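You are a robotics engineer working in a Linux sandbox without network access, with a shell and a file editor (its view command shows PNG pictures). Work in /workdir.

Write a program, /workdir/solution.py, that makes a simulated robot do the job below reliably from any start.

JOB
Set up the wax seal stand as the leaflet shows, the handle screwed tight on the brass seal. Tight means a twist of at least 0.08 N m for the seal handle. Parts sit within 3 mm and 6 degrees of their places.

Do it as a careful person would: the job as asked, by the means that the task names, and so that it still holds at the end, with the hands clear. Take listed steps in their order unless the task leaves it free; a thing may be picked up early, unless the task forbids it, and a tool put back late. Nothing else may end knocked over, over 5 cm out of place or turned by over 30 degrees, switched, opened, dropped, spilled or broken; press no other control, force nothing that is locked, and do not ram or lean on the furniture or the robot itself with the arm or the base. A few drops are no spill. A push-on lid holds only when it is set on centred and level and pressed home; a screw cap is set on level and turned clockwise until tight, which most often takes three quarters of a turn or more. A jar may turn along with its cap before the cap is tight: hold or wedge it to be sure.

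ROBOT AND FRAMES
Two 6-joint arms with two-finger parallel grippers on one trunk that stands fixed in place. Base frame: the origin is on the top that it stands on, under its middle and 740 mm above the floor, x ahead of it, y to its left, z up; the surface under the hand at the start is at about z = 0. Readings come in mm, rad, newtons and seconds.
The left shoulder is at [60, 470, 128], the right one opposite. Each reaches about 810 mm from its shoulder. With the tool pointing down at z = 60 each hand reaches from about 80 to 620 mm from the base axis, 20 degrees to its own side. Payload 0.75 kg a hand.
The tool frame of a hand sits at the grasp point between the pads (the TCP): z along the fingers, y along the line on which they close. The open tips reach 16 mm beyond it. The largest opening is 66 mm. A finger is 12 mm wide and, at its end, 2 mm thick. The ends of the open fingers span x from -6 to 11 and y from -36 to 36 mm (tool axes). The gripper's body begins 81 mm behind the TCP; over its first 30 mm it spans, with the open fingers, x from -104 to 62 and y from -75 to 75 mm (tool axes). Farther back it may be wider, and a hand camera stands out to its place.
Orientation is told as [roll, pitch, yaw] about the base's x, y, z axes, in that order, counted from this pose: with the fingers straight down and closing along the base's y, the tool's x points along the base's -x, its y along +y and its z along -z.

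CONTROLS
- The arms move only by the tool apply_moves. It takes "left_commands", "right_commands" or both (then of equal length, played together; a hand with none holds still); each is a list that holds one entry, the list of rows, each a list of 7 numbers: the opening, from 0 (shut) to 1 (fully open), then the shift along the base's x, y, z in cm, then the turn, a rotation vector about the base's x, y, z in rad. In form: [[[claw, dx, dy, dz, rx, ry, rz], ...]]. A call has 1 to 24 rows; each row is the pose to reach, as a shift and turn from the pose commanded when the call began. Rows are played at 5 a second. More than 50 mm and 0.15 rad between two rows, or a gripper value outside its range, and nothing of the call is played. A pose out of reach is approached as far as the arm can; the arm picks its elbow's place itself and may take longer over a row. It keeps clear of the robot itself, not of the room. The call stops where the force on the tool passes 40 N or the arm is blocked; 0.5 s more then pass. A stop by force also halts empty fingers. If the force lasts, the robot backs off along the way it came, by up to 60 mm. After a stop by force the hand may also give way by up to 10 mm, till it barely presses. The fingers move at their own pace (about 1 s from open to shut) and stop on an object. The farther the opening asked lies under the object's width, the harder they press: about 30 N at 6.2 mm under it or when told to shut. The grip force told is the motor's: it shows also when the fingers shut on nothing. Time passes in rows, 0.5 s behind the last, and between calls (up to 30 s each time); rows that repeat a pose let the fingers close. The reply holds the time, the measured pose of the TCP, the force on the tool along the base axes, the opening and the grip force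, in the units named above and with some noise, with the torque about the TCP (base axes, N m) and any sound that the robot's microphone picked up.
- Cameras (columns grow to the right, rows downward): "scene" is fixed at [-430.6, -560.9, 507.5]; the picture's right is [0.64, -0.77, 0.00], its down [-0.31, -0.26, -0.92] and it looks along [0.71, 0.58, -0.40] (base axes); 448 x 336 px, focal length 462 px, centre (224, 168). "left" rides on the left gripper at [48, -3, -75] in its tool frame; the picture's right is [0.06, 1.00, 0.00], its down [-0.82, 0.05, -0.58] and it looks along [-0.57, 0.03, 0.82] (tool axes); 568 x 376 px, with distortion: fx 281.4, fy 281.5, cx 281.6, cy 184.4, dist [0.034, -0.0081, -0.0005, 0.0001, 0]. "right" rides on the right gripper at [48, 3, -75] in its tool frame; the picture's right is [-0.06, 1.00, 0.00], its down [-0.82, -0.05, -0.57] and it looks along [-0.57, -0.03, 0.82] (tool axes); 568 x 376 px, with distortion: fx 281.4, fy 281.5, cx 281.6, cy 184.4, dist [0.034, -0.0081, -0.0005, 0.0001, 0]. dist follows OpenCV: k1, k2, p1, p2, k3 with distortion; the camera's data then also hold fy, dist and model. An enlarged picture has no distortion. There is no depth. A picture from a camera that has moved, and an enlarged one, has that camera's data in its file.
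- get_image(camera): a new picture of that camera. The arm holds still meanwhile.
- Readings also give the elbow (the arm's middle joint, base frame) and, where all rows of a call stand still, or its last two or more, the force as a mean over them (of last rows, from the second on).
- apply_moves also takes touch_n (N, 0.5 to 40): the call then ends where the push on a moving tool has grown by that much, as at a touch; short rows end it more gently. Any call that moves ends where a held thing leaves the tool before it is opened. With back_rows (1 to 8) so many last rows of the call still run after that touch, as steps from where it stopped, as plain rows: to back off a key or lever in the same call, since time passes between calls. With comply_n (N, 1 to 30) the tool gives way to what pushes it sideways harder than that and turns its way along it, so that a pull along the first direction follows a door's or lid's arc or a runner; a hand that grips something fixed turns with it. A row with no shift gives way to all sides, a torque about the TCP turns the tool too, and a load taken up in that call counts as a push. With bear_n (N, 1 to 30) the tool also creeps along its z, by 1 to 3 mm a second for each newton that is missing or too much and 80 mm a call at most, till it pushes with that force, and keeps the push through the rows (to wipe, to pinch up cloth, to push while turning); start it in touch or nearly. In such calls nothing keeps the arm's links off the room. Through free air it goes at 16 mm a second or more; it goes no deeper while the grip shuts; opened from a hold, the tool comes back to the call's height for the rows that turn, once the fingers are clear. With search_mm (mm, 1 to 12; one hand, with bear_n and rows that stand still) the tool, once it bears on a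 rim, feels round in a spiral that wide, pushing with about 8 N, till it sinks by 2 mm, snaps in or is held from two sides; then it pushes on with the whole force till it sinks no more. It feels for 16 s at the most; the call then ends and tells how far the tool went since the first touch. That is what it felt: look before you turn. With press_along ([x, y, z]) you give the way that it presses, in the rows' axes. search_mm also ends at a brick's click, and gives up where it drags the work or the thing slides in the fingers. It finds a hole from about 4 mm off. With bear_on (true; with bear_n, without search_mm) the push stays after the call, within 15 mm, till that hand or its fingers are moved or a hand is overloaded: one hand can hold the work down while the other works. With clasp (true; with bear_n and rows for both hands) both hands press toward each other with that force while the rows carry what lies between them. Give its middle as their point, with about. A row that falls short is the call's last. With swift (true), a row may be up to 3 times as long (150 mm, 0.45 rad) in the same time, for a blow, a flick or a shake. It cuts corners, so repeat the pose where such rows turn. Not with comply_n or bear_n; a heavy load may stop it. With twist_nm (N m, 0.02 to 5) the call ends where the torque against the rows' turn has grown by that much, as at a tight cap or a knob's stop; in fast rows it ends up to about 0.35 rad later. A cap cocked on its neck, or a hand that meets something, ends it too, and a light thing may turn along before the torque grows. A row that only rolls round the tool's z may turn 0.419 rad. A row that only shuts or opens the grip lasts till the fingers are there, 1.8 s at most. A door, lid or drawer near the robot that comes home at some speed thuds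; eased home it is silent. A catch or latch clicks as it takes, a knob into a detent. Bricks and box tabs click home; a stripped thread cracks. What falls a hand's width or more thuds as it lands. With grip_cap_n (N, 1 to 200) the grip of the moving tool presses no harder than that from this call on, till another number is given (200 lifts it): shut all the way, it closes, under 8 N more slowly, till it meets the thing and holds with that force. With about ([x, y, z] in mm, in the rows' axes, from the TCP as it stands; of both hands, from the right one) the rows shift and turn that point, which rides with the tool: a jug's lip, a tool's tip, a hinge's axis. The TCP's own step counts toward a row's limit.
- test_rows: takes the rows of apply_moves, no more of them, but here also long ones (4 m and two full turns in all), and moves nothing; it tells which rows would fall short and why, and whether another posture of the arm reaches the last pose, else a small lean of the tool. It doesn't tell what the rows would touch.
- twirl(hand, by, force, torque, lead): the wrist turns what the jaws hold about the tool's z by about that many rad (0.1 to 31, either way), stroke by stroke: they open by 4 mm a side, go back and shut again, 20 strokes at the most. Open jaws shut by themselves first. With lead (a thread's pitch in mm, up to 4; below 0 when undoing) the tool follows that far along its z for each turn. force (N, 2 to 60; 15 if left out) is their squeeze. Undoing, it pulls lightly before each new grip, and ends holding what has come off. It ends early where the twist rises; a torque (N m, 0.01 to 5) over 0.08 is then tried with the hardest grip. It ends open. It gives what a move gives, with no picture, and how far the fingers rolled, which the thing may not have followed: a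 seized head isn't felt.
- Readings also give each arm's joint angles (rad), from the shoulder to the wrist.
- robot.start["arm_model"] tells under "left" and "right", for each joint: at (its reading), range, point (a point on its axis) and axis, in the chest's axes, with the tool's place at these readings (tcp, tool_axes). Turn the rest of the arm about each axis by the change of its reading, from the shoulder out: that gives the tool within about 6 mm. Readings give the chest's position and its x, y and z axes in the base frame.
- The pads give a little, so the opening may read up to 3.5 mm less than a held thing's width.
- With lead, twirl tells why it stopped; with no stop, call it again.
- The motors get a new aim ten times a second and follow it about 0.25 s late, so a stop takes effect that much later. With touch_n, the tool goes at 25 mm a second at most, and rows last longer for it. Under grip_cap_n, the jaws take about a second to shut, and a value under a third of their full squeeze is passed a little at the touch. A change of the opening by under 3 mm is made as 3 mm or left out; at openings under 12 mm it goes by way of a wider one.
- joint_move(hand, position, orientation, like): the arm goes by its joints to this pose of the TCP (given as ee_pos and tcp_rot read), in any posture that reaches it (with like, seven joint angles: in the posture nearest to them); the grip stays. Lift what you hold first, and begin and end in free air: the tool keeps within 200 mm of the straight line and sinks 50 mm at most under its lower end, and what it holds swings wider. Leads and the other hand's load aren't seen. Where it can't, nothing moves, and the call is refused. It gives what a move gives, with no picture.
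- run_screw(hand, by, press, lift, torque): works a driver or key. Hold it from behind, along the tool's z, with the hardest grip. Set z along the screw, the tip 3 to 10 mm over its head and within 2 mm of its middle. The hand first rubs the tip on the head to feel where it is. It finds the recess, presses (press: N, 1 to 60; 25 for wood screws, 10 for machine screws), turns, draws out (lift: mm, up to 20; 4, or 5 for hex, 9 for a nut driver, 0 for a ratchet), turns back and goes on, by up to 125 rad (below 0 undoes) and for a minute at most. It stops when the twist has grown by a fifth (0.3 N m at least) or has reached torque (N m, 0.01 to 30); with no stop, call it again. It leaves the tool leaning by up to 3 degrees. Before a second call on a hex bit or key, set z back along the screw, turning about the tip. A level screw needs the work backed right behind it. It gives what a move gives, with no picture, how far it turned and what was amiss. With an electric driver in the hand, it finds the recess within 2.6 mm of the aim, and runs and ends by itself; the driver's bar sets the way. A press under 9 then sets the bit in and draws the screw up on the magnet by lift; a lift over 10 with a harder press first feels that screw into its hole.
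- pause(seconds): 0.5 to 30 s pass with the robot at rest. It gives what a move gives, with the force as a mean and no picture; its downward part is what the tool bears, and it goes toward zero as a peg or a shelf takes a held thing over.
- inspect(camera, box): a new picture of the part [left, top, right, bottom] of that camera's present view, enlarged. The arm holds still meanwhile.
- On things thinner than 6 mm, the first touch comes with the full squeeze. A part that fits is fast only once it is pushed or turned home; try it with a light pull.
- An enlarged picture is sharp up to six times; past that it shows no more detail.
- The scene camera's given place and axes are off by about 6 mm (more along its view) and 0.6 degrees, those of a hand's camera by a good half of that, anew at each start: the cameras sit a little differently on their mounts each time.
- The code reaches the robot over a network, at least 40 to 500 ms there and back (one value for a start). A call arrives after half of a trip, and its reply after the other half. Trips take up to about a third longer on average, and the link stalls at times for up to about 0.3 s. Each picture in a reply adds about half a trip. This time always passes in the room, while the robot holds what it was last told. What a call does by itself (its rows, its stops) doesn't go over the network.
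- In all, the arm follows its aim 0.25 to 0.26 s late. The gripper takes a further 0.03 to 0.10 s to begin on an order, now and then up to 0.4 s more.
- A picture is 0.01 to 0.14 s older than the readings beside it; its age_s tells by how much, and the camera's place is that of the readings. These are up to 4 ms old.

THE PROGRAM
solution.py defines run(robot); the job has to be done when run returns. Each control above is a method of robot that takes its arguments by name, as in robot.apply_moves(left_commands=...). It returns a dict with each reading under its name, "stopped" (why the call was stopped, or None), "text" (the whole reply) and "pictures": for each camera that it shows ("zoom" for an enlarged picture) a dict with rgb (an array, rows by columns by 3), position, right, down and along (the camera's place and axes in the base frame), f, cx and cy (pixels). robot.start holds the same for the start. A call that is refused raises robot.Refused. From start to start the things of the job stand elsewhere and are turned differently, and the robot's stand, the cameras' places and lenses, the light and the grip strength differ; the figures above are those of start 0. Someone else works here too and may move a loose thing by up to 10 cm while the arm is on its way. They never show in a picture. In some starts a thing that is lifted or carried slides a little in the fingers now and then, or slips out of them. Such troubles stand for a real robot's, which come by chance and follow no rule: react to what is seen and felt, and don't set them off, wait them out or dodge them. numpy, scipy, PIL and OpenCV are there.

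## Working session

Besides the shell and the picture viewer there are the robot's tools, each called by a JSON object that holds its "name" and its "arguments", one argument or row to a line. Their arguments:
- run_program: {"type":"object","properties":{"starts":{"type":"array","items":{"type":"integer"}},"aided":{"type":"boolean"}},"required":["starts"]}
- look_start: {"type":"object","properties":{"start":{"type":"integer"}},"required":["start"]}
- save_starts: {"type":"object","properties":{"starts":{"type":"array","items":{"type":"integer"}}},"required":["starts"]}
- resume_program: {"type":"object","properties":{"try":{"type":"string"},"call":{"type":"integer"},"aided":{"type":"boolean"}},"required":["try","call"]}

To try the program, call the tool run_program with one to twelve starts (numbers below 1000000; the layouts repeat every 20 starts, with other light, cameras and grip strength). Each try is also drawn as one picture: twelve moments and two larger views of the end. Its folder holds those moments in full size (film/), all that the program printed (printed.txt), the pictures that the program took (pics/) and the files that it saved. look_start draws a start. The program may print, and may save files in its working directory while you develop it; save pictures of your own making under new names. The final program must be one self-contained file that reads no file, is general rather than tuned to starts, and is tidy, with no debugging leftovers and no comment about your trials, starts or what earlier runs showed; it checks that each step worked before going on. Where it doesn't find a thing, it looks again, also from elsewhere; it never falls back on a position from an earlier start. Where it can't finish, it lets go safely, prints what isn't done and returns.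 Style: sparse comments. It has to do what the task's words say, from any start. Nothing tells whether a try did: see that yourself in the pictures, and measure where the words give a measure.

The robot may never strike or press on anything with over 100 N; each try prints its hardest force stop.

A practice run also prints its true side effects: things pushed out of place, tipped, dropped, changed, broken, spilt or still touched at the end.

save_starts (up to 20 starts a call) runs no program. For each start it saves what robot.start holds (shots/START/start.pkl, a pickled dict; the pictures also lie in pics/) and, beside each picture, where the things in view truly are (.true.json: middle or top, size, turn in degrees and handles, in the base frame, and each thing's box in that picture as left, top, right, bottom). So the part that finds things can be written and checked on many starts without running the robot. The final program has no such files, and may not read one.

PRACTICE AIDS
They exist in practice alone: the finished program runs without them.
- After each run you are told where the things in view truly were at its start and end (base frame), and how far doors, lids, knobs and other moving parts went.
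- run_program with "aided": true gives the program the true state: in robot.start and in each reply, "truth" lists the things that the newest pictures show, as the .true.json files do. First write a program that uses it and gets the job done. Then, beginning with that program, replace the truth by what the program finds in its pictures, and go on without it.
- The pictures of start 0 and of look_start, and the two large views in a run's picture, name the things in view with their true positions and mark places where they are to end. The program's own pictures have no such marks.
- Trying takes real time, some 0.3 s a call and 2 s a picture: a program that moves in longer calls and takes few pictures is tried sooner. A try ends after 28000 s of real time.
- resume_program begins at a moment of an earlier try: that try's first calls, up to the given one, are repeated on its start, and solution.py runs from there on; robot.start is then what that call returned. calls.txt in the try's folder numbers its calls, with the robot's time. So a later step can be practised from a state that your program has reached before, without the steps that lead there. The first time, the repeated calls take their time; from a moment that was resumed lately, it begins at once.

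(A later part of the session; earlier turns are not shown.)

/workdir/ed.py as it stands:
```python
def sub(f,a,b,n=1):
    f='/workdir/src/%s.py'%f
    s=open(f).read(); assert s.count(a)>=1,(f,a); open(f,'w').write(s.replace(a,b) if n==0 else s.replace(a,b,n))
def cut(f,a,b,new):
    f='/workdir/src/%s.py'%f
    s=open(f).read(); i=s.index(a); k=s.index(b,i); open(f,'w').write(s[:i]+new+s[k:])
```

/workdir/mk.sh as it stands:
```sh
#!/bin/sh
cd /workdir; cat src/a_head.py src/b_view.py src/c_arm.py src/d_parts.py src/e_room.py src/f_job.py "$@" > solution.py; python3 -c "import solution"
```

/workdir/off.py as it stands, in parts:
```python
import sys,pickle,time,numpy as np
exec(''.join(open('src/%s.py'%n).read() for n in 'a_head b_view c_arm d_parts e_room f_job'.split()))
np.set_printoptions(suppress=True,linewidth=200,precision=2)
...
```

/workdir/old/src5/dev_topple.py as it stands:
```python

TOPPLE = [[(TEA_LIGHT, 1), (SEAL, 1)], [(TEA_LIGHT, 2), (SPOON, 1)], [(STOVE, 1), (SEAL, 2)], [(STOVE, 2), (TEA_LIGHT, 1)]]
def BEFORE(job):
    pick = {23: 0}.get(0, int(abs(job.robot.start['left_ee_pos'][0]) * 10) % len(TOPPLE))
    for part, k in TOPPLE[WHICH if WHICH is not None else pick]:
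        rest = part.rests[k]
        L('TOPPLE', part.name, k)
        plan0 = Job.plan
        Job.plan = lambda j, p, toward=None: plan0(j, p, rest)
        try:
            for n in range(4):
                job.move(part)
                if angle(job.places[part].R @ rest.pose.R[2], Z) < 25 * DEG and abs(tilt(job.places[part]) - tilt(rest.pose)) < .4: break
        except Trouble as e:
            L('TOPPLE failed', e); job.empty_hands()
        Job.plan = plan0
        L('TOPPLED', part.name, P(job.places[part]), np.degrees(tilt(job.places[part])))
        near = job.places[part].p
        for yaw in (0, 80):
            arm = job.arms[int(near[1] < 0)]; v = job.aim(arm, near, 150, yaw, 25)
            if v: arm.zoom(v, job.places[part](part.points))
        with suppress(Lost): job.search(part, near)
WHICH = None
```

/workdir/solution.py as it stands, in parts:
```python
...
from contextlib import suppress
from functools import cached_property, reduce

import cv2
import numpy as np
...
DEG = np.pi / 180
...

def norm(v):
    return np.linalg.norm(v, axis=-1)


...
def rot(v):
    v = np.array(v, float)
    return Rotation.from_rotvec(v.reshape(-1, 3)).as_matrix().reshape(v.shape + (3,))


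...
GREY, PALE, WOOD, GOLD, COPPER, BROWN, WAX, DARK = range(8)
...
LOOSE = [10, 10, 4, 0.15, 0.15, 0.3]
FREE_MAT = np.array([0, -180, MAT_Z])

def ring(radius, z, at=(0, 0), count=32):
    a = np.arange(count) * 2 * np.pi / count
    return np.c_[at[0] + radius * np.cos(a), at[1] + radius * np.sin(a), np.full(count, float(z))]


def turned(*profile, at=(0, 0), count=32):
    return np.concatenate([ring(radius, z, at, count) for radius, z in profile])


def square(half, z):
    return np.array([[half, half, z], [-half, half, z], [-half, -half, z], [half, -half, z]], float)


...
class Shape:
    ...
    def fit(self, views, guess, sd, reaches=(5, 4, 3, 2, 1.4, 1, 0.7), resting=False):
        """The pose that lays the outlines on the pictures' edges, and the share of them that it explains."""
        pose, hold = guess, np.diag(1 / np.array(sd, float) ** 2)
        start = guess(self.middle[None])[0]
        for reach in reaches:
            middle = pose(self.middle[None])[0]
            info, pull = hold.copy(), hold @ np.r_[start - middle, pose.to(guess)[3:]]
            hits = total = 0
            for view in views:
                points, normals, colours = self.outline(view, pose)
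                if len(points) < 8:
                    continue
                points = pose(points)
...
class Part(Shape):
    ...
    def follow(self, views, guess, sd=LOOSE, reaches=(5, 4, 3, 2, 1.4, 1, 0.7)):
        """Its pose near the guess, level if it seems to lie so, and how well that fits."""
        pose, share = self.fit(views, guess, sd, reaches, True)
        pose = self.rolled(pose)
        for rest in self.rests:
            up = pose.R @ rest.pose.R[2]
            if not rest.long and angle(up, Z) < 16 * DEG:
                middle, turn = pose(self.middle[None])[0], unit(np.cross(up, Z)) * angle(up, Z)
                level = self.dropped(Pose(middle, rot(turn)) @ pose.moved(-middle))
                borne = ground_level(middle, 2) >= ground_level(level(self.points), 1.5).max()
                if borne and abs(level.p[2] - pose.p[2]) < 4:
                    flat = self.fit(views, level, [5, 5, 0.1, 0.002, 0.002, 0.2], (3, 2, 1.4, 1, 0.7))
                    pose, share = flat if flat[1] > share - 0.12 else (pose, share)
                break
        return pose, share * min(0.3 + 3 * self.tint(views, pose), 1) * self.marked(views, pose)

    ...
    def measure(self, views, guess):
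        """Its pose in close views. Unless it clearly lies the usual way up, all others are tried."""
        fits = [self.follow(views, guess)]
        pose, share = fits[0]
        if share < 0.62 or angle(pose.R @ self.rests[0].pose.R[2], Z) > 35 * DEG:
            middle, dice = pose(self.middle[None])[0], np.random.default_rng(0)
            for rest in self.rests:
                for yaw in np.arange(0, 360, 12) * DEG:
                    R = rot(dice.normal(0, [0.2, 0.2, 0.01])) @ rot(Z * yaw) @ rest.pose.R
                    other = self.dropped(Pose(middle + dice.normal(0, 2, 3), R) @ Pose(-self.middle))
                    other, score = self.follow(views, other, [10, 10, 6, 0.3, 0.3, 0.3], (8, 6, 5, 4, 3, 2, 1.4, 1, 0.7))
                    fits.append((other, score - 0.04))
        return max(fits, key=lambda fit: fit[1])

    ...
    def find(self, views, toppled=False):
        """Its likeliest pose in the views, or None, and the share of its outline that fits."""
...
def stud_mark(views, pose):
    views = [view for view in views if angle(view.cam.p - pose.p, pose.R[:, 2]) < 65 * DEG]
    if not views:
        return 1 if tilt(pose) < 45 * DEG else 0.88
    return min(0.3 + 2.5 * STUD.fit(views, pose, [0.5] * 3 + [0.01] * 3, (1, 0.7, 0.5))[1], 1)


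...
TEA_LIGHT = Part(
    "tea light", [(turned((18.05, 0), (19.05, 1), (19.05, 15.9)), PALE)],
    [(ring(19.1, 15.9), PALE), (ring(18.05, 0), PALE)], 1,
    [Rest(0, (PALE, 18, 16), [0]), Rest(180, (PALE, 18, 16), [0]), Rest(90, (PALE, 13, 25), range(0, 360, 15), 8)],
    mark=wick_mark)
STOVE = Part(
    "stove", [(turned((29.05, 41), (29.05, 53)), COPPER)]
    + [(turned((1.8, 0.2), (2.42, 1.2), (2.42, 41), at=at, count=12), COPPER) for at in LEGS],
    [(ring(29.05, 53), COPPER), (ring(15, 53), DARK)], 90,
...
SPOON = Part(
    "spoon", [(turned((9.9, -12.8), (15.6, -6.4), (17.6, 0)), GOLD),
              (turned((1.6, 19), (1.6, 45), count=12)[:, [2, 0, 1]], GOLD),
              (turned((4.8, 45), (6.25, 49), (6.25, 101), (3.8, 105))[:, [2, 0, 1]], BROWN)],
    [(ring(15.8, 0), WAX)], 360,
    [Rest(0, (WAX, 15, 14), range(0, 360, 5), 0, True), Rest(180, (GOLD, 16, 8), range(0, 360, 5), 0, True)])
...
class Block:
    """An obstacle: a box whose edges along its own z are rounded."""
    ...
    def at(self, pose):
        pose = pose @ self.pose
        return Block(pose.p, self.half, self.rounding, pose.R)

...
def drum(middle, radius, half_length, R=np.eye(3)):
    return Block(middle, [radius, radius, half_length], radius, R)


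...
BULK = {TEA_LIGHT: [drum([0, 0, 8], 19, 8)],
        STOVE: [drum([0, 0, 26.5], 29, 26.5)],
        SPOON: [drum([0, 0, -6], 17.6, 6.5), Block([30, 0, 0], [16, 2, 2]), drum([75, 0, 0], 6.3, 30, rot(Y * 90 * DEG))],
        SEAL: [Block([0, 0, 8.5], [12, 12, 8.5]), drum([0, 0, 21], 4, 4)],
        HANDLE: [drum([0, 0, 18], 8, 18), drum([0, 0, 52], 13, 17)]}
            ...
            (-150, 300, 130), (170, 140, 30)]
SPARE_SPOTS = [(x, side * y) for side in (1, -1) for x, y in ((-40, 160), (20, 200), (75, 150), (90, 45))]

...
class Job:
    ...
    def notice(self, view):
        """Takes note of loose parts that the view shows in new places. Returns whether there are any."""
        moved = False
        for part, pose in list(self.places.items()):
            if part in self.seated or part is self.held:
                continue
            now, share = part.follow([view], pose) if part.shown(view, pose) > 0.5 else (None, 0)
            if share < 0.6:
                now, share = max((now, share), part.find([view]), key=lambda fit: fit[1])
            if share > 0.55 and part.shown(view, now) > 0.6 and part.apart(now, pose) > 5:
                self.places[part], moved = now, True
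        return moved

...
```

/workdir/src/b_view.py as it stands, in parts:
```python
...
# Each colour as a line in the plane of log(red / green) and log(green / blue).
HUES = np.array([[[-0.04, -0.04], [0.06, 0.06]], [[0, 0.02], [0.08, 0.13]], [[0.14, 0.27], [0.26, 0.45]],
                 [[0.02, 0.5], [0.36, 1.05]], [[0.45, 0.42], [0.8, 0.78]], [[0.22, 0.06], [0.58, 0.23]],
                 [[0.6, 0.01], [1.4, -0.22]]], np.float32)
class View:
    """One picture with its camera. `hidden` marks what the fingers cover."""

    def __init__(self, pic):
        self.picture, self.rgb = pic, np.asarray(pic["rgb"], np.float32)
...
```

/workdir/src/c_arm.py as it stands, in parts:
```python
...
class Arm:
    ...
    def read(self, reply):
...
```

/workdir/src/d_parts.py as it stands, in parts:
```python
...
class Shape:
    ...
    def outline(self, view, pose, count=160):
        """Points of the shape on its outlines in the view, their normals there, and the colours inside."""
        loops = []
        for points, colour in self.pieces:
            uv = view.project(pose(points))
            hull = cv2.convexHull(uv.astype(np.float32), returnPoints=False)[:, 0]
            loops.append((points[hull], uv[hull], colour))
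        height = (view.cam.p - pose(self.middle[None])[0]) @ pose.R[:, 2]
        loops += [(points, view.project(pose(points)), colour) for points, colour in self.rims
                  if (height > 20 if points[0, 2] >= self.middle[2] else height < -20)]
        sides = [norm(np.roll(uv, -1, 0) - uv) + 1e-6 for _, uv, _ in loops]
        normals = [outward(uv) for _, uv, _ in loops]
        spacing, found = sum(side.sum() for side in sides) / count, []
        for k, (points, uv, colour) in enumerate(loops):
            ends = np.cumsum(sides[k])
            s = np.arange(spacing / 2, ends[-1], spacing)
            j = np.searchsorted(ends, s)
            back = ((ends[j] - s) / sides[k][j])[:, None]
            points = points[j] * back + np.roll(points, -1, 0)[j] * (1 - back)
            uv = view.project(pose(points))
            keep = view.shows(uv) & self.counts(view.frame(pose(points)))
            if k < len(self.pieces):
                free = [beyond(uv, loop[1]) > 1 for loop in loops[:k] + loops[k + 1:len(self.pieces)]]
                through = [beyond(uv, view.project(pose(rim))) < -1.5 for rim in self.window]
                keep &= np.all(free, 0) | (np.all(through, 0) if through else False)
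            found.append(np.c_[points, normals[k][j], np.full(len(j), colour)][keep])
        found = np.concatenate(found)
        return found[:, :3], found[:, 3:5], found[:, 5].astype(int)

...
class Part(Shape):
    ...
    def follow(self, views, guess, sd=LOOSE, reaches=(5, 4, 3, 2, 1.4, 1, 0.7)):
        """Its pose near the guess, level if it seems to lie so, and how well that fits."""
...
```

```bash
cd /workdir; sed -n 330,640p src/f_job.py; cat src/z_log.py src/dev_topple.py
```

```text
                continue
            share = 0
            if near:
                views = [near, arm.zoom(near, pose(part.points))] + [aside] * bool(aside and near.fixed)
                self.places[part], share = part.measure(views, pose)
            if share < 0.3:
                self.search(part, pose.p)
            elif plan and norm(pose.to(self.places[part])[3:]) < 12 * DEG and norm(pose.p - self.places[part].p) < 8:
                return plan
        raise Lost("no way was found to take the %s" % part.name)

    def take(self, arm, part, grasp):
        width, pose = FITTINGS[part].width, self.places[part] @ grasp
        tips = pose(np.concatenate(finger_points(min(width + 9, FULL_OPENING))))
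        pose = pose.moved(Z * max((ground_level(tips) + 0.5 - tips[:, 2]).max(), 0))
        check(arm.grip(width + 9))
        for distance in (22, 9, 3, 0):
            check(arm.straight(backed(pose, distance), 10))
        arm.settle(pose, [1.2, 1.2, 0.8])
        self.hold = arm.tool().inv() @ self.places[part]
        self.hold.p[1] -= self.hold(grasp.p[None])[0, 1]
        self.close_on(arm, part)
        self.held, self.carrier = part, arm
        check(arm.straight(arm.tool().moved(Z * 14), 6))
        self.check_hold(arm, True)

    def close_on(self, arm, part):
        arm.grip(0)
        if not -5 < arm.width - FITTINGS[part].width < 2.5:
            raise Trouble("the %s was not gripped" % part.name)

    def check_hold(self, arm, first=False):
        """Measures how the part lies in the fingers, and the stand if that is near."""
        part = self.held
        view = arm.fix(arm.look())
        inside = [v.within(v.tool) for v in (view, arm.zoom(view, (view.tool @ self.hold)(part.points)))]
        slack = np.array([1.5, 0.5, 1.5, 0.03, 0.1, 0.05])
        firm = slack if first else slack * [0.15, 0.15, 0.15, 0.15, 0.15, 0.7]
        hold, share = part.fit(inside, self.hold, firm, (3, 2, 1.4, 1, 0.7, 0.5))
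        for sd, reaches, gain in ((slack, (3, 2, 1.4, 1, 0.7, 0.5), 0.08),
                                  (slack * [5, 2, 5, 2, 3, 2], (9, 7, 5, 4, 3, 2, 1.4, 1, 0.7, 0.5), 0.15)):
            score = share * part.marked(inside, hold)
            if score < 0.6:
                slid = part.fit(inside, self.hold, sd, reaches)
                hold, share = slid if slid[1] * part.marked(inside, slid[0]) > score + gain else (hold, share)
        if share < 0.2:
            raise Trouble("the %s is not seen in the hand" % part.name)
        self.hold = hold
        if norm(view.tool.p - self.stand.p) < 160:
            self.measure_stand(view)

    def measure_stand(self, view):
        """Checks whether the stand has slid on the mat."""
        covering = [(part, self.places[part]) for part in self.seated] + [(self.held, view.tool @ self.hold)]
        for part, pose in covering:
            for points, _ in part.pieces:
                view.cover(pose(points), 3)
        home = STAND_TOP.fit([view], Pose(), [0.4, 0.4, 0.01, 0.001, 0.001, 0.005], (2, 1.4, 1, 0.7))
        slid = STAND_TOP.fit([view], self.stand, [3, 3, 0.01, 0.001, 0.001, 0.02])
        stand, share = slid if slid[1] > home[1] + 0.06 else home
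        if share > 0.35:
            self.stand = stand

    def let_go(self, arm):
        part = self.held
        self.places[part] = arm.tool() @ self.hold
        self.held = None
        arm.grip(FITTINGS[part].width + 9)
        self.withdraw(arm)

    def withdraw(self, arm):
        for distance in (12, 30):
            check(arm.straight(backed(arm.tool(), distance), 8))

    def set_down(self, arm, place):
        self.travel(arm, arm.solve(place.moved(Z * 25) @ self.hold.inv())[0])
        with suppress(Trouble):
            self.check_hold(arm)
        for above in (12, 5, 1, -1.5):
            check(arm.straight(place.moved(Z * above) @ self.hold.inv(), 6))
        part = self.held
        self.let_go(arm)
        self.places[part] = place
        if part is SPOON and abs(place.R[2, 0]) > 0.5:
            self.search(part, place.p)

    # Seating parts

    def seat(self, arm, goal):
        """Lowers the held part to its goal on the stand, and lets it go once it is seen to be in."""
        part, entry = self.held, FITTINGS[self.held].entry

        def over(height):
            return self.stand @ goal.moved(Z * height) @ self.hold.inv()

        def offset():
            return (arm.tool() @ self.hold).p - (self.stand @ goal).p

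        def lowest():
            """The height at which the fingertips reach the stand's top."""
            return max(STAND_Z - over(0)(finger_points(arm.width)[0])[:, 2].min(), 0)

        def lined_up(slack):
            """Sinks in small steps, until it happens to hover right over the seat."""
            for above in (4, 2.5, 1.5, 1):
                pose = over(entry + above)
                if norm(arm.tool().to(pose)[3:]) < 0.5 * DEG:
                    pose = arm.tool().moved(Z * (entry + above) - offset())
                check(arm.straight(pose))
                if offset()[2] < entry + 2.5 and norm(offset()[:2]) < slack:
                    return True
                if offset()[2] < entry + 0.3:
                    return False
            return False

        self.travel(arm, arm.solve(over(entry + 22))[0])
        self.check_hold(arm)
        check(arm.straight(over(entry + 13), 8))
        for attempt in range(15):
            check(arm.straight(over(entry + 7), 8))
            if attempt % 3 == 0:
                self.check_hold(arm)
            floor = max(entry - 4, lowest())
            if lined_up(FITTINGS[part].slack * (1 + attempt / 20)) or offset()[2] < entry - 1.2:
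                check(arm.straight(arm.tool().moved(Z * min(floor - offset()[2], 0)), 2))
                self.check_hold(arm)
                if offset()[2] < (entry + floor) / 2 + 0.3:
                    break
            check(arm.straight(arm.tool().moved(Z * (entry + 10 - offset()[2])), 8))
        else:
            raise Trouble("the %s did not go in" % part.name)
        if part is HANDLE:
            goal = goal.moved(turn=-Z * np.clip(arm.limits[5, 1] - 0.2 - arm.q[5], 0, 0.8))
            check(arm.straight(over(-0.5)))
        elif offset()[2] > lowest() + 1.5:
            check(arm.straight(over(lowest()), 2))
        self.let_go(arm)

    def tighten(self):
        """Screws the handle down stroke by stroke, until the wrist feels it tight."""
        fitting, here = FITTINGS[HANDLE], Pose.stack([self.places[HANDLE]])
        arm = min(self.arms, key=lambda arm: self.efforts(arm, HANDLE, here, fitting.grasps[:fitting.seating])[1].min())

        def over(height):
            sight = arm.tool().R @ -X
            return Pose(self.places[HANDLE].p + Z * height, facing(np.arctan2(sight[1], sight[0])))

        self.park(self.other(arm))
        check(arm.grip(fitting.width + 12))
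        start = arm.solve(over(120))[0]
        self.travel(arm, np.r_[start[:5], -STROKE / 2])
        check(arm.anchor())
        check(arm.straight(over(105)))
        self.measure_handle(arm)
        for height in (90, 70, 57):
            check(arm.straight(over(height), 10))
        frictions = [0.04]
        for stroke in range(18):
            to_go = self.measure_handle(arm)
            if stroke > 6 and to_go > THREAD - 0.5:
                del self.seated[HANDLE]
                raise Trouble("the handle's thread did not catch")
            arm.settle(over(57), [0.5, 0.5, 2.5])
            check(arm.bear_down())
            self.close_on(arm, HANDLE)
            if stroke > 1 and to_go > THREAD - 0.5:
                check(arm.straight(arm.tool().moved(-Z)))
            if to_go > 1:
                arm.roll(STROKE, twist_nm=0.25)
            ceiling = arm.tool().p[2] + 1.5
            while to_go <= 1 and arm.q[5] < STROKE / 2 and arm.tool().p[2] < ceiling and not self.tight:
                check(arm.roll(0.1))
                self.tight = arm.bears_twist(np.mean(frictions) + TIGHT) and to_go < 0.9
            check(arm.grip(fitting.width + 12))
            if self.tight:
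                self.seated[HANDLE] = self.seated[HANDLE].moved(-Z * THREAD)
                return check(arm.straight(over(115), 8))
            check(arm.roll(-STROKE / 2 - arm.q[5], 0.35))
            frictions.append(-arm.twist)
        raise Trouble("the handle did not get tight")

    def measure_handle(self, arm):
        """How far the handle, standing on the stud, is still above the seal."""
        view = arm.fix(arm.look())
        views = [view, arm.zoom(view, self.places[HANDLE](HANDLE.points))]
        pose, share = HANDLE.fit(views, self.places[HANDLE], [2, 2, 2, 0.03, 0.03, 0.01], (3, 2, 1.4, 1, 0.7, 0.5))
        miss = (self.stand.inv() @ pose).p - self.seated[HANDLE].p
        if share < 0.25 or norm(miss[:2]) > 4 or tilt(pose) > 8 * DEG:
            raise Trouble("the handle does not stand on the seal")
        self.places[HANDLE] = pose
        return miss[2] + THREAD

    def in_place(self, arm, part, goal, yaws):
        """Whether the part is seen to sit in its seat. In doubt, views from more sides are added."""
        views = []
        for yaw in yaws:
            view = arm.fix(arm.look()) if yaw is None else self.aim(arm, goal(part.middle[None])[0], 170, yaw, 35)
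            if view is None:
                continue
            views += [view, arm.zoom(view, goal(part.points))]
            seated = part.fit(views, goal, [0.5, 0.5, 0.5, 0.01, 0.01, 0.02], (2, 1.4, 1, 0.7))
            guesses = goal, goal.moved(Z * FITTINGS[part].entry)
            other = max((part.fit(views, guess, [4, 4, 4, 0.15, 0.15, 0.1]) for guess in guesses), key=lambda fit: fit[1])
            self.places[part], share = other if other[1] > seated[1] + 0.08 else seated
            miss = goal.to(self.places[part])
            if share * part.marked(views, goal) > 0.33 and norm(miss[:3]) < 2.5 and norm(miss[3:5]) < 4 * DEG:
                return True
        return False

    def review(self):
        """Looks at the topmost seated parts again, and takes those that have moved for loose."""
        for arm, stack in zip(self.arms, ((SPOON, STOVE, TEA_LIGHT), (HANDLE, SEAL))):
            for part in [part for part in stack if part in self.seated]:
                goal = self.places[part] if part is HANDLE else self.stand @ self.seated[part]
                if self.in_place(arm, part, goal, (0, 70, -70)):
                    break
                del self.seated[part]
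                self.tight &= part is not HANDLE

    # The job

    def move(self, part):
        """Seats the part, or puts it down where it can be taken for that."""
        arm, grasp, place, final = self.reach_for(part)
        self.take(arm, part, grasp)
        if not final:
            return self.set_down(arm, place)
        self.seat(arm, place)
        if self.in_place(arm, part, self.stand @ place, (None, 0, 70, -70)):
            self.seated[part] = place

    def put_aside(self, arm):
        """Puts the held part down on the mat: in one of its rests if that can be done, else as it is held."""
        part = self.held
        check(arm.straight(arm.tool().moved(Z * 15), 8))
        as_held = part.dropped(Pose(FREE_MAT, arm.tool().R @ self.hold.R))
        for lying in [part.on_mat(part.rests)] + [[as_held.moved(Z * height)] for height in (0, 6, 15)]:
            places = self.spare_places(part, lying)
            effort = self.efforts(arm, part, places, Pose.stack([self.hold.inv()]))[1][:, 0]
            for k in np.argsort(effort + norm(places.p - arm.tool().p) / 100)[:min(np.isfinite(effort).sum(), 5)]:
                with suppress(Blocked):
                    return self.set_down(arm, places[k])
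        raise Trouble("there is no place to put down the %s" % part.name)

    def empty_hands(self):
        """Puts down what is held and frees the fingers. Returns the part that was lost, if any."""
        arm, part = self.carrier, self.held
        if part:
            arm.grip(0)
            if arm.width > FITTINGS[part].width - 6:
                return self.put_aside(arm)
            self.held = None
            self.places[part] = arm.tool() @ self.hold
            check(arm.straight(arm.tool().moved(Z * 25), 8))
            arm.grip(FULL_OPENING)
            return part
        for arm in self.arms:
            if arm.opening < FULL_OPENING:
                arm.grip(max(arm.opening, arm.width + 9 * (arm.opening == 0)))
                self.withdraw(arm)
        return None

    def undone(self):
        steps = ["the %s is not in its place" % part.name for part in PARTS if part not in self.seated]
        return steps + ["the handle is not screwed tight"] * (not self.tight)

    def work(self):
        setbacks, failed = 0, False
        for _ in range(40):
            try:
                if failed:
                    lost = self.empty_hands()
                    near = lost and self.places.pop(lost).p
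                    self.review()
                    if lost:
                        self.search(lost, near)
                    failed = False
                loose = [part for part in PARTS if part not in self.seated]
                if loose:
                    self.move(loose[0])
                    continue
                if not self.tight:
                    self.tighten()
                self.review()
                if not self.undone():
                    return
            except (Trouble, self.robot.Refused) as trouble:
                setbacks, failed = setbacks + (5 if isinstance(trouble, Lost) else 1), True
                if self.choice:
                    self.failures[self.choice[0]][self.choice[1]] += 1
                if setbacks > 14:
                    raise

    def leave(self):
        with suppress(Trouble, self.robot.Refused):
            self.empty_hands()
        for arm in self.arms:
            with suppress(Trouble, self.robot.Refused):
                self.park(arm)


def run(robot):
    job = Job(robot)
    try:
        job.survey()
        job.work()
    except (Trouble, robot.Refused) as trouble:
        print("Stopped: %s." % trouble)
    job.leave()
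    print("Not done: %s." % "; ".join(job.undone()) if job.undone() else "Done.")


import sys, pickle, traceback, time as _time
_log = open('log.txt', 'w'); _views = []; _calls = [0]; _job = [None]; _depth = [0]
np.set_printoptions(suppress=True, linewidth=200, precision=2)
def L(*a):
    print('%4d' % _calls[0], ' ' * _depth[0], *a, file=_log, flush=True)
def P(p):
    return None if p is None else '%s %s' % (p.p.round(2), np.degrees(rotvec(p.R)).round(1))
def wrap(cls, name, before=None, after=None):
    f = getattr(cls, name)
    def g(*a, **k):
        if before: L(name, before(*a, **k))
        _depth[0] += 1
        try: r = f(*a, **k)
        except (Trouble, _job[0].robot.Refused) as e:
            L(name, 'TROUBLE', e); raise
        finally: _depth[0] -= 1
        if after:
            t = after(r, *a, **k)
            if t is not None: L(name, '->', t)
        return r
    setattr(cls, name, g)
def _pack(v):
    return v if isinstance(v, dict) else dict(new=True, rgb=v.rgb.astype('u1'), K=v.K, dist=v.dist, p=v.cam.p, R=v.cam.R, tool=(v.tool.p, v.tool.R), width=v.width, grey=v.grey, side=v.side, call=v.call, held=v.held, hold=v.hold and (v.hold.p, v.hold.R), fixed=v.fixed)
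def _keep(v, a, box=None):
    _views.append(v); v.side = a.side; v.call = _calls[0]; v.held = _job[0].held and _job[0].held.name; v.hold = _job[0].hold
    if len(_views) > 13: _views[:-1] = [_pack(x) for x in _views[:-1]]
wrap(Arm, 'look', None, _keep)
_look = Arm.look
def _look2(a, box=None):
    q = a.q.copy(); t = a.tool(); v = _look(a, box)
    if np.abs(q - a.q).max() > .001: L('   crept', np.degrees(a.q - q), t.to(a.tool())[:3])
    return v
Arm.look = _look2
_fix = Arm.fix
def _fix2(a, v):
    t = a.tool(); r = _fix(a, v)
    if v.fixed and norm(t.p - a.tool().p) > .7: L('   refix', t.to(a.tool()) * [1, 1, 1, 57, 57, 57], 'resid', a.fixes[-1][1].to(v.cam) * [1, 1, 1, 57, 57, 57], 'sd', np.sqrt(np.diag(a.fixes[-1][2]))[:3])
    return r
Arm.fix = _fix2
_follow0 = Arm.follow
def _follow1(a, path, *x, **k):
    q = a.q.copy(); lag = a.lag.copy(); r = _follow0(a, path, *x, **k)
    if VERB: L('      q', a.q, 'want', np.degrees(path[-1] - q), 'err', np.degrees(a.q - path[-1]), 'lag0', np.degrees(lag), 'play', np.degrees(a.play))
    return r
Arm.follow = _follow1
VERB = 0
wrap(Arm, 'fix', None, lambda r, a, v: None if v.fixed else 'NOT FIXED')
wrap(Arm, 'straight', None, lambda r, a, pose, *x, **k: 'err %s F %s %s' % (pose.to(a.tool())[:3], a.force, r or ''))
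wrap(Arm, 'grip', None, lambda r, a, o, **k: '%s %.1f' % (o, a.width))
wrap(Arm, 'find_fingers', None, lambda r, a, v: '%s %s base %s grey %s' % (r, a.cal[12:15], a.cal[18:21], a.grey))
wrap(Part, 'find', None, lambda r, p, v, *a: '%s %s %.2f' % (p.name, P(r[0]), r[1]) if r[1] > .3 else None)
_fit = Part.follow
def _follow(p, views, guess, sd=LOOSE, *a, **k):
    r = _fit(p, views, guess, sd, *a, **k)
    if len(views) > 1 and not a and sd is LOOSE: L('follow', p.name, len(views), P(r[0]), 'moved', guess.to(r[0]) * [1, 1, 1, 57, 57, 57], '%.2f' % r[1])
    return r
Part.follow = _follow
def _part(j, a):
    return '%s part %s stand %s' % (j.held.name, P(a.tool() @ j.hold), P(j.stand))
wrap(Job, 'check_hold', None, lambda r, j, a, *x, **k: _part(j, a))
wrap(Job, 'plan', None, lambda r, j, p, *a, **k: r and '%s %s grasp %s lean %.0f goal %s %s' % (p.name, r[0].side, P(j.places[p] @ r[1]), np.degrees(angle((j.places[p] @ r[1]).R[:, 2], -Z)), P(r[2]), r[3]))
wrap(Job, 'in_place', None, lambda r, j, a, p, g, y: '%s %s miss %s' % (r, p.name, g.to(j.places[p]) * [1, 1, 1, 57, 57, 57]))
_f2 = Shape.fit
def _fit2(p, views, guess, sd, *a, **k):
    r = _f2(p, views, guess, sd, *a, **k)
    if isinstance(p, Part) and sys._getframe(1).f_code.co_name in ('check_hold', 'in_place', 'measure_handle'): L('   fit', p.name, 'moved', guess.to(r[0]) * [1, 1, 1, 57, 57, 57], '%.2f' % r[1])
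    return r
Shape.fit = _fit2
wrap(Job, 'measure_handle', None, lambda r, j, a: '%.2f %s tool %s' % (r, P(j.places[HANDLE]), a.tool().p))
wrap(Arm, 'bears_twist', None, lambda r, a, least: '%s least %.3f twist %.2f q5 %.2f' % (r, least, a.twist, a.q[5]) if a.twist > .12 or r else None)
wrap(Arm, 'roll', None, lambda r, a, t, *x, **k: 'z %.1f twist %.2f q5 %.2f' % (a.tool().p[2], a.twist, a.q[5]))
wrap(Arm, 'bear_down', None, lambda r, a: '%s F %s' % (a.tool().p, a.force))
wrap(Part, 'measure', None, lambda r, p, v, g: '%s %s tilt %.0f %.2f' % (p.name, P(r[0]), np.degrees(tilt(r[0])), r[1]))
wrap(Job, 'notice', None, lambda r, j, v: r or None)
for _n in 'survey search reach_for take seat let_go tighten empty_hands review set_down move leave'.split():
    if hasattr(Job, _n): wrap(Job, _n, lambda j, *a, **k: ' '.join(getattr(x, 'name', getattr(x, 'side', '')) for x in a))
class _Spy:
    def __init__(s, r): s._r = r; s.start = r.start; s.Refused = r.Refused
    def __getattr__(s, n):
        def f(**k):
            _calls[0] += 1
            r = getattr(s._r, n)(**k)
            extra = {a: b for a, b in k.items() if 'commands' not in a and a not in ('camera', 'box')}
            if r.get('stopped') or 'ound' in r.get('text', ''): L('CALL', n, extra, r.get('stopped'), '|', ' '.join(l for l in r['text'].splitlines() if not l.startswith(('left_', 'right_', 'chest', 'time_s', 'left joints', 'right joints')))[:700])
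            return r
        return f
def BEFORE(job): pass
def run(robot):
    job = _job[0] = Job(_Spy(robot)); t0 = _time.process_time()
    try: job.survey(); BEFORE(job); job.work()
    except Exception as e:
        traceback.print_exc(file=_log); print('EXC', repr(e))
    try: job.leave()
    except Exception as e:
        traceback.print_exc(file=_log); print('EXC2', repr(e))
    if job.undone(): print(job.undone())
    L('UNDONE', job.undone())
    L('end cpu %.0f' % (_time.process_time() - t0), {p.name: P(q) for p, q in job.places.items()})
    pickle.dump(dict(arms=[(a.cal, a.q, a.width) for a in job.arms], start={k: v for k, v in robot.start.items() if k != 'pictures'} | dict(pictures={s: robot.start['pictures'][s] for s in ('left', 'right')}), places={p.name: (q.p, q.R) for p, q in job.places.items()}, seated=[p.name for p in job.seated], held=job.held and job.held.name), open('state.pkl', 'wb'))
    pickle.dump([_pack(v) for v in _views], open('views.pkl', 'wb'))
    import resource; L('rss', resource.getrusage(resource.RUSAGE_SELF).ru_maxrss // 1024)

TOPPLE = [[(TEA_LIGHT, 1), (SEAL, 1)], [(TEA_LIGHT, 2)], [(STOVE, 1), (SEAL, 2)], [(STOVE, 2), (TEA_LIGHT, 1)]]
def BEFORE(job):
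    pick = {23: 0}.get(0, int(abs(job.robot.start['left_ee_pos'][0]) * 10) % len(TOPPLE))
    for part, k in TOPPLE[WHICH if WHICH is not None else pick]:
        rest = part.rests[k]
        L('TOPPLE', part.name, k)
        plan0 = Job.plan
        Job.plan = lambda j, p, toward=None: plan0(j, p, rest)
        try:
            for n in range(4):
                job.move(part)
                if angle(job.places[part].R @ rest.pose.R[2], Z) < 25 * DEG and abs(tilt(job.places[part]) - tilt(rest.pose)) < .4: break
        except Trouble as e:
            L('TOPPLE failed', e); job.empty_hands()
        Job.plan = plan0
        L('TOPPLED', part.name, P(job.places[part]), np.degrees(tilt(job.places[part])))
        near = job.places[part].p
        with suppress(Lost): job.search(part, near)
WHICH = None
```

```bash
cd /workdir; cp -r src old/src6; python3 - <<'E'
from ed import *
sub('d_parts','''    "tea light", [(turned((18.05, 0), (19.05, 1), (19.05, 15.9)), PALE)],
    [(ring(19.1, 15.9), PALE), (ring(18.05, 0), PALE)], 1,''','''    "tea light", [(turned((18, 0), (19.05, 1.25), (19.05, 15.9)), PALE)],
    [(ring(19.1, 15.9), PALE), (ring(18, 0), PALE), (ring(19.05, 1.4), PALE)], 1,''')
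sub('d_parts','''    mark=wick_mark)
''','''    mark=wick_mark)
# Upside down, it rests on its wax rather than on the cup's thin rim.
TEA_LIGHT.body[:, 2] = np.minimum(TEA_LIGHT.body[:, 2], 15)
''')
E
./mk.sh src/z_log.py; awk 'length>120' solution.py | head -60; cat tr.sh ev.sh; python3 -m pyflakes solution.py 2>&1 | head; python3 -m pycodestyle --version; python3 -m black --version
```

```text
                    other, score = self.follow(views, other, [10, 10, 6, 0.3, 0.3, 0.3], (8, 6, 5, 4, 3, 2, 1.4, 1, 0.7))
        fits = [self.follow(near, guess, LOOSE, (8, 6, 5, 4, 3, 2, 1.4, 1)) for guess in guesses[:3 if rest.long else 6]]
    "seal", [(np.r_[square(11, 0), square(12.05, 1), square(12.05, 17)], GOLD), (turned((4, 17), (4, 24), (3, 25)), GOLD)],
        SPOON: [drum([0, 0, -6], 17.6, 6.5), Block([30, 0, 0], [16, 2, 2]), drum([75, 0, 0], 6.3, 30, rot(Y * 90 * DEG))],
WAYS_OUT = [(0, 0, 0), (47, 47, 0), (60, 60, 0), (74, 74, 0), (100, 100, 0), (47, 74, 0.4), (74, 74, 0.4), (130, 130, 0),
LOOKOUTS = [(-60, 200, 80), (80, 170, 80), (-90, 60, 60), (90, 40, 110), (-20, 330, 90), (-170, 170, 110), (120, 330, 20),
        return blocks + [block.at(pose) for part, pose in self.places.items() if part is not without for block in BULK[part]]
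        options = np.array([(a, lean, far) for a in range(0, 360, 15) for lean in range(-30, 31, 15) for far in (1, 1.25)])
            other = max((part.fit(views, guess, [4, 4, 4, 0.15, 0.15, 0.1]) for guess in guesses), key=lambda fit: fit[1])
    return v if isinstance(v, dict) else dict(new=True, rgb=v.rgb.astype('u1'), K=v.K, dist=v.dist, p=v.cam.p, R=v.cam.R, tool=(v.tool.p, v.tool.R), width=v.width, grey=v.grey, side=v.side, call=v.call, held=v.held, hold=v.hold and (v.hold.p, v.hold.R), fixed=v.fixed)
    _views.append(v); v.side = a.side; v.call = _calls[0]; v.held = _job[0].held and _job[0].held.name; v.hold = _job[0].hold
    if v.fixed and norm(t.p - a.tool().p) > .7: L('   refix', t.to(a.tool()) * [1, 1, 1, 57, 57, 57], 'resid', a.fixes[-1][1].to(v.cam) * [1, 1, 1, 57, 57, 57], 'sd', np.sqrt(np.diag(a.fixes[-1][2]))[:3])
    if VERB: L('      q', a.q, 'want', np.degrees(path[-1] - q), 'err', np.degrees(a.q - path[-1]), 'lag0', np.degrees(lag), 'play', np.degrees(a.play))
    if len(views) > 1 and not a and sd is LOOSE: L('follow', p.name, len(views), P(r[0]), 'moved', guess.to(r[0]) * [1, 1, 1, 57, 57, 57], '%.2f' % r[1])
wrap(Job, 'plan', None, lambda r, j, p, *a, **k: r and '%s %s grasp %s lean %.0f goal %s %s' % (p.name, r[0].side, P(j.places[p] @ r[1]), np.degrees(angle((j.places[p] @ r[1]).R[:, 2], -Z)), P(r[2]), r[3]))
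wrap(Job, 'in_place', None, lambda r, j, a, p, g, y: '%s %s miss %s' % (r, p.name, g.to(j.places[p]) * [1, 1, 1, 57, 57, 57]))
    if isinstance(p, Part) and sys._getframe(1).f_code.co_name in ('check_hold', 'in_place', 'measure_handle'): L('   fit', p.name, 'moved', guess.to(r[0]) * [1, 1, 1, 57, 57, 57], '%.2f' % r[1])
wrap(Arm, 'bears_twist', None, lambda r, a, least: '%s least %.3f twist %.2f q5 %.2f' % (r, least, a.twist, a.q[5]) if a.twist > .12 or r else None)
    if hasattr(Job, _n): wrap(Job, _n, lambda j, *a, **k: ' '.join(getattr(x, 'name', getattr(x, 'side', '')) for x in a))
            if r.get('stopped') or 'ound' in r.get('text', ''): L('CALL', n, extra, r.get('stopped'), '|', ' '.join(l for l in r['text'].splitlines() if not l.startswith(('left_', 'right_', 'chest', 'time_s', 'left joints', 'right joints')))[:700])
    pickle.dump(dict(arms=[(a.cal, a.q, a.width) for a in job.arms], start={k: v for k, v in robot.start.items() if k != 'pictures'} | dict(pictures={s: robot.start['pictures'][s] for s in ('left', 'right')}), places={p.name: (q.p, q.R) for p, q in job.places.items()}, seated=[p.name for p in job.seated], held=job.held and job.held.name), open('state.pkl', 'wb'))
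#!/bin/sh
for d in runs/$1_*; do echo "== $d: $(grep -E 'TROUBLE|CALL|in_place -> False|search [a-z]+( light)? $' $d/log.txt | grep -vE 'move TROUBLE|joint_move|pause|twist_nm' | sed 's/  */ /g; s/CALL apply_moves {} stopped in row [0-9]* //' | cut -c1-${2:-75} | head -${3:-8} | tr '\n' '|')"; done
#!/bin/sh
for d in "$@"; do echo "=== $d"; grep -aE 'TOPPL|TROUBLE|measure ->|in_place|search [a-z]+( light)? $|CALL|set_down|  seat ' $d/log.txt | grep -vE 'move TROUBLE|joint_move|pause|twist_nm' | sed 's/  */ /g; s/\[ /[/g; s/CALL apply_moves {} stopped in row [0-9]* //; s/\] \[.*\] tilt/]/; s/measure -> //; s/in_place -> True \([a-z ]*\) miss.*/OK \1/; s/^ //' | cut -c1-90 | tr '\n' '|'; echo; done
python3.13: No module named pyflakes
python3.13: No module named pycodestyle
python3.13: No module named black
```

```bash
cd /workdir; ls runs | wc -l; ls runs | tr '\n' ' '; ls runs/027_* -d | head -1 | xargs ls; df -h . | tail -1
```

```text
88
001_start0 003_start0 004_start0 004_start13 004_start6 005_start13 006_start2 006_start9 007_start21 007_start23 007_start24 007_start30 007_start34 007_start37 008_start0 008_start21 009_start0 010_start2 010_start9 011_start9 012_start9 013_start2 013_start9 014_start2 014_start9 015_start29 015_start9 016_start2 016_start9 017_start2 017_start9 018_start2 018_start9 019_start2 019_start9 020_start2 021_start2 021_start9 022_start0 022_start1 022_start10 022_start3 022_start4 022_start5 022_start7 022_start8 023_start0 023_start3 024_start0 024_start3 025_start0 025_start1 025_start3 025_start5 025_start7 025_start8 026_start42 026_start46 026_start49 026_start50 026_start51 026_start52 026_start53 026_start54 026_start55 026_start56 026_start57 026_start58 027_start60 027_start61 027_start62 027_start63 027_start64 027_start65 027_start67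 027_start68 027_start72 027_start75 027_start77 027_start79 028_start13 028_start2 028_start3 028_start4 029_start13 029_start16 029_start3 029_start4 calls.txt
film
film.png
log.txt
pics
printed.txt
solution.py
state.pkl
views.pkl
/dev/vda        252G  9.3G   72G  12% /
```

```bash
cd /workdir; python3 - <<'E'
from ed import *
import re
# blank lines between files
def norm_file(f, first=False):
    p='src/%s.py'%f; s=open(p).read().strip('\n')+'\n'
    s=re.sub(r'\n{4,}','\n\n\n',s)
    open(p,'w').write(('' if first else '\n\n')+s)
sub('b_view','''np.float32)
class View:''','''np.float32)


class View:''')
sub('b_view','''HUES = np.array([[[-0.04, -0.04], [0.06, 0.06]], [[0, 0.02], [0.08, 0.13]], [[0.14, 0.27], [0.26, 0.45]],
                 [[0.02, 0.5], [0.36, 1.05]], [[0.45, 0.42], [0.8, 0.78]], [[0.22, 0.06], [0.58, 0.23]],
                 [[0.6, 0.01], [1.4, -0.22]]], np.float32)''','''HUES = np.array([[[-0.04, -0.04], [0.06, 0.06]],
                 [[0.00, 0.02], [0.08, 0.13]],
                 [[0.14, 0.27], [0.26, 0.45]],
                 [[0.02, 0.50], [0.36, 1.05]],
                 [[0.45, 0.42], [0.80, 0.78]],
                 [[0.22, 0.06], [0.58, 0.23]],
                 [[0.60, 0.01], [1.40, -0.22]]], np.float32)''')
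sub('d_parts','''                    other, score = self.follow(views, other, [10, 10, 6, 0.3, 0.3, 0.3], (8, 6, 5, 4, 3, 2, 1.4, 1, 0.7))
''','''                    other, score = self.follow(views, other, [10, 10, 6, 0.3, 0.3, 0.3], reaches(8, 0.7))
''')
E
grep -n "1\.4, 1" src/[a-f]_*.py
```

```text
src/c_arm.py:157:        tips, share = FINGERTIPS.fit([view], Pose(), [5, 5, 5, 0.001, 0.001, 0.001], (6, 5, 4, 3, 2, 1.4, 1, 0.7, 0.5))
src/d_parts.py:94:    def fit(self, views, guess, sd, reaches=(5, 4, 3, 2, 1.4, 1, 0.7), resting=False):
src/d_parts.py:222:    def follow(self, views, guess, sd=LOOSE, reaches=(5, 4, 3, 2, 1.4, 1, 0.7)):
src/d_parts.py:233:                    flat = self.fit(views, level, [5, 5, 0.1, 0.002, 0.002, 0.2], (3, 2, 1.4, 1, 0.7))
src/d_parts.py:260:        fits = [self.follow(near, guess, LOOSE, (8, 6, 5, 4, 3, 2, 1.4, 1)) for guess in guesses[:3 if rest.long else 6]]
src/f_job.py:368:        hold, share = part.fit(inside, self.hold, firm, (3, 2, 1.4, 1, 0.7, 0.5))
src/f_job.py:369:        for sd, reaches, gain in ((slack, (3, 2, 1.4, 1, 0.7, 0.5), 0.08),
src/f_job.py:370:                                  (slack * [5, 2, 5, 2, 3, 2], (9, 7, 5, 4, 3, 2, 1.4, 1, 0.7, 0.5), 0.15)):
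src/f_job.py:387:        home = STAND_TOP.fit([view], Pose(), [0.4, 0.4, 0.01, 0.001, 0.001, 0.005], (2, 1.4, 1, 0.7))
src/f_job.py:515:        pose, share = HANDLE.fit(views, self.places[HANDLE], [2, 2, 2, 0.03, 0.03, 0.01], (3, 2, 1.4, 1, 0.7, 0.5))
src/f_job.py:530:            seated = part.fit(views, goal, [0.5, 0.5, 0.5, 0.01, 0.01, 0.02], (2, 1.4, 1, 0.7))
```

```bash
cd /workdir; python3 - <<'E'
from ed import *
import re
sub('d_parts','''FREE_MAT = np''','''# How far off an outline its edge is sought, round by round.
REACHES = np.array([9, 8, 6, 5, 4, 3, 2, 1.4, 1, 0.7, 0.5])
FREE_MAT = np''')
sub('d_parts','def fit(self, views, guess, sd, reaches=(5, 4, 3, 2, 1.4, 1, 0.7), resting=False):','def fit(self, views, guess, sd, wide=5, fine=0.7, resting=False):')
sub('d_parts','for reach in reaches:','for reach in REACHES[(REACHES <= wide) & (REACHES >= fine)]:')
sub('d_parts','def follow(self, views, guess, sd=LOOSE, reaches=(5, 4, 3, 2, 1.4, 1, 0.7)):','def follow(self, views, guess, sd=LOOSE, wide=5, fine=0.7):')
sub('d_parts','self.fit(views, guess, sd, reaches, True)','self.fit(views, guess, sd, wide, fine, resting=True)')
sub('d_parts','0.002, 0.002, 0.2], (3, 2, 1.4, 1, 0.7))','0.002, 0.002, 0.2], 3)')
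sub('d_parts','reaches(8, 0.7))','8)')
sub('d_parts','LOOSE, (8, 6, 5, 4, 3, 2, 1.4, 1))','LOOSE, 8, 1)')
sub('d_parts','(1, 0.7, 0.5))[1]','1, 0.5)[1]')
sub('c_arm','(6, 5, 4, 3, 2, 1.4, 1, 0.7, 0.5))','6, 0.5)')
sub('f_job','''firm, (3, 2, 1.4, 1, 0.7, 0.5))
        for sd, reaches, gain in ((slack, (3, 2, 1.4, 1, 0.7, 0.5), 0.08),
                                  (slack * [5, 2, 5, 2, 3, 2], (9, 7, 5, 4, 3, 2, 1.4, 1, 0.7, 0.5), 0.15)):''','''firm, 3, 0.5)
        for sd, wide, gain in ((slack, 3, 0.08), (slack * [5, 2, 5, 2, 3, 2], 9, 0.15)):''')
sub('f_job','part.fit(inside, self.hold, sd, reaches)','part.fit(inside, self.hold, sd, wide, 0.5)')
sub('f_job','0.005], (2, 1.4, 1, 0.7))','0.005], 2)')
sub('f_job','0.01], (3, 2, 1.4, 1, 0.7, 0.5))','0.01], 3, 0.5)')
sub('f_job','0.02], (2, 1.4, 1, 0.7))','0.02], 2)')

# long lines
sub('d_parts','''    "seal", [(np.r_[square(11, 0), square(12.05, 1), square(12.05, 17)], GOLD), (turned((4, 17), (4, 24), (3, 25)), GOLD)],
''','''    "seal", [(np.r_[square(11, 0), square(12.05, 1), square(12.05, 17)], GOLD),
             (turned((4, 17), (4, 24), (3, 25)), GOLD)],
''')
sub('e_room','''        SPOON: [drum([0, 0, -6], 17.6, 6.5), Block([30, 0, 0], [16, 2, 2]), drum([75, 0, 0], 6.3, 30, rot(Y * 90 * DEG))],
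''','''        SPOON: [drum([0, 0, -6], 17.6, 6.5), Block([30, 0, 0], [16, 2, 2]),
                drum([75, 0, 0], 6.3, 30, rot(Y * 90 * DEG))],
''')
cut('f_job','WAYS_OUT = [','SPARE_SPOTS','''WAYS_OUT = [(0, 0, 0), (47, 47, 0), (60, 60, 0), (74, 74, 0), (100, 100, 0), (47, 74, 0.4), (74, 74, 0.4),
            (130, 130, 0), (47, 105, 0.7), (105, 105, 0.4), (105, 105, 0.9), (150, 150, 0.6)]
# Points that the left hand looks at (x, y, yaw of the view); the right hand mirrors them.
SURVEY = [(80, 220, 20), (-100, 230, 170), (-80, 70, 120), (90, 50, 40)]
LOOKOUTS = [(-60, 200, 80), (80, 170, 80), (-90, 60, 60), (90, 40, 110), (-20, 330, 90), (-170, 170, 110),
            (120, 330, 20), (-150, 300, 130), (170, 140, 30)]
''')
sub('f_job','''        return blocks + [block.at(pose) for part, pose in self.places.items() if part is not without for block in BULK[part]]
''','''        return blocks + [block.at(pose) for part, pose in self.places.items() if part is not without
                         for block in BULK[part]]
''')
sub('f_job','''        options = np.array([(a, lean, far) for a in range(0, 360, 15) for lean in range(-30, 31, 15) for far in (1, 1.25)])
''','''        options = np.array(list(product(range(0, 360, 15), range(-30, 31, 15), (1, 1.25))))
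''')
sub('a_head','''from functools import cached_property, reduce
''','''from functools import cached_property, reduce
from itertools import product
''')
sub('a_head','''def norm(v):''','''def best_fit(fits):
    """The pair of pose and score with the highest score."""
    return max(fits, key=lambda fit: fit[1])


def norm(v):''')
sub('f_job','''other = max((part.fit(views, guess, [4, 4, 4, 0.15, 0.15, 0.1]) for guess in guesses), key=lambda fit: fit[1])''','''other = best_fit(part.fit(views, guess, [4, 4, 4, 0.15, 0.15, 0.1]) for guess in guesses)''')
sub('f_job','''max((now, share), part.find([view]), key=lambda fit: fit[1])''','''best_fit([(now, share), part.find([view])])''')
sub('d_parts','return max(fits, key=lambda fit: fit[1])','return best_fit(fits)',0)
for f in 'a_head b_view c_arm d_parts e_room f_job'.split():
    p='src/%s.py'%f; s=open(p).read().strip('\n')+'\n'
    s=re.sub(r'\n{4,}','\n\n\n',s)
    open(p,'w').write(('' if f=='a_head' else '\n\n')+s)
E
./mk.sh; awk 'length>120' solution.py; wc solution.py
python3 - <<'E'
import ast,re
s=open('/workdir/solution.py').read()
t=ast.parse(s)
names=set()
for n in ast.walk(t):
    if isinstance(n,(ast.FunctionDef,ast.ClassDef)): names.add(n.name)
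    if isinstance(n,ast.Name) and isinstance(n.ctx,ast.Store): names.add(n.id)
    if isinstance(n,ast.Attribute) and isinstance(n.ctx,ast.Store): names.add(n.attr)
    if isinstance(n,ast.arg): names.add(n.arg)
    if isinstance(n,ast.alias): names.add(n.name)
print([n for n in names if len(re.findall(r'\b%s\b'%re.escape(n),s))<2])
E
```

```text
 1658 10541 81965 solution.py
['WOOD', 'run', 'numpy', '__matmul__', '__call__', '__getitem__']
```

```bash
cd /workdir; sed -i 's/^TOPPLE = .*/TOPPLE = [[(TEA_LIGHT, 1)], [(TEA_LIGHT, 2)], [(TEA_LIGHT, 1)], [(TEA_LIGHT, 1), (SEAL, 1)]]/' src/dev_topple.py; ./mk.sh src/z_log.py src/dev_topple.py
```

```text
(no output)
```

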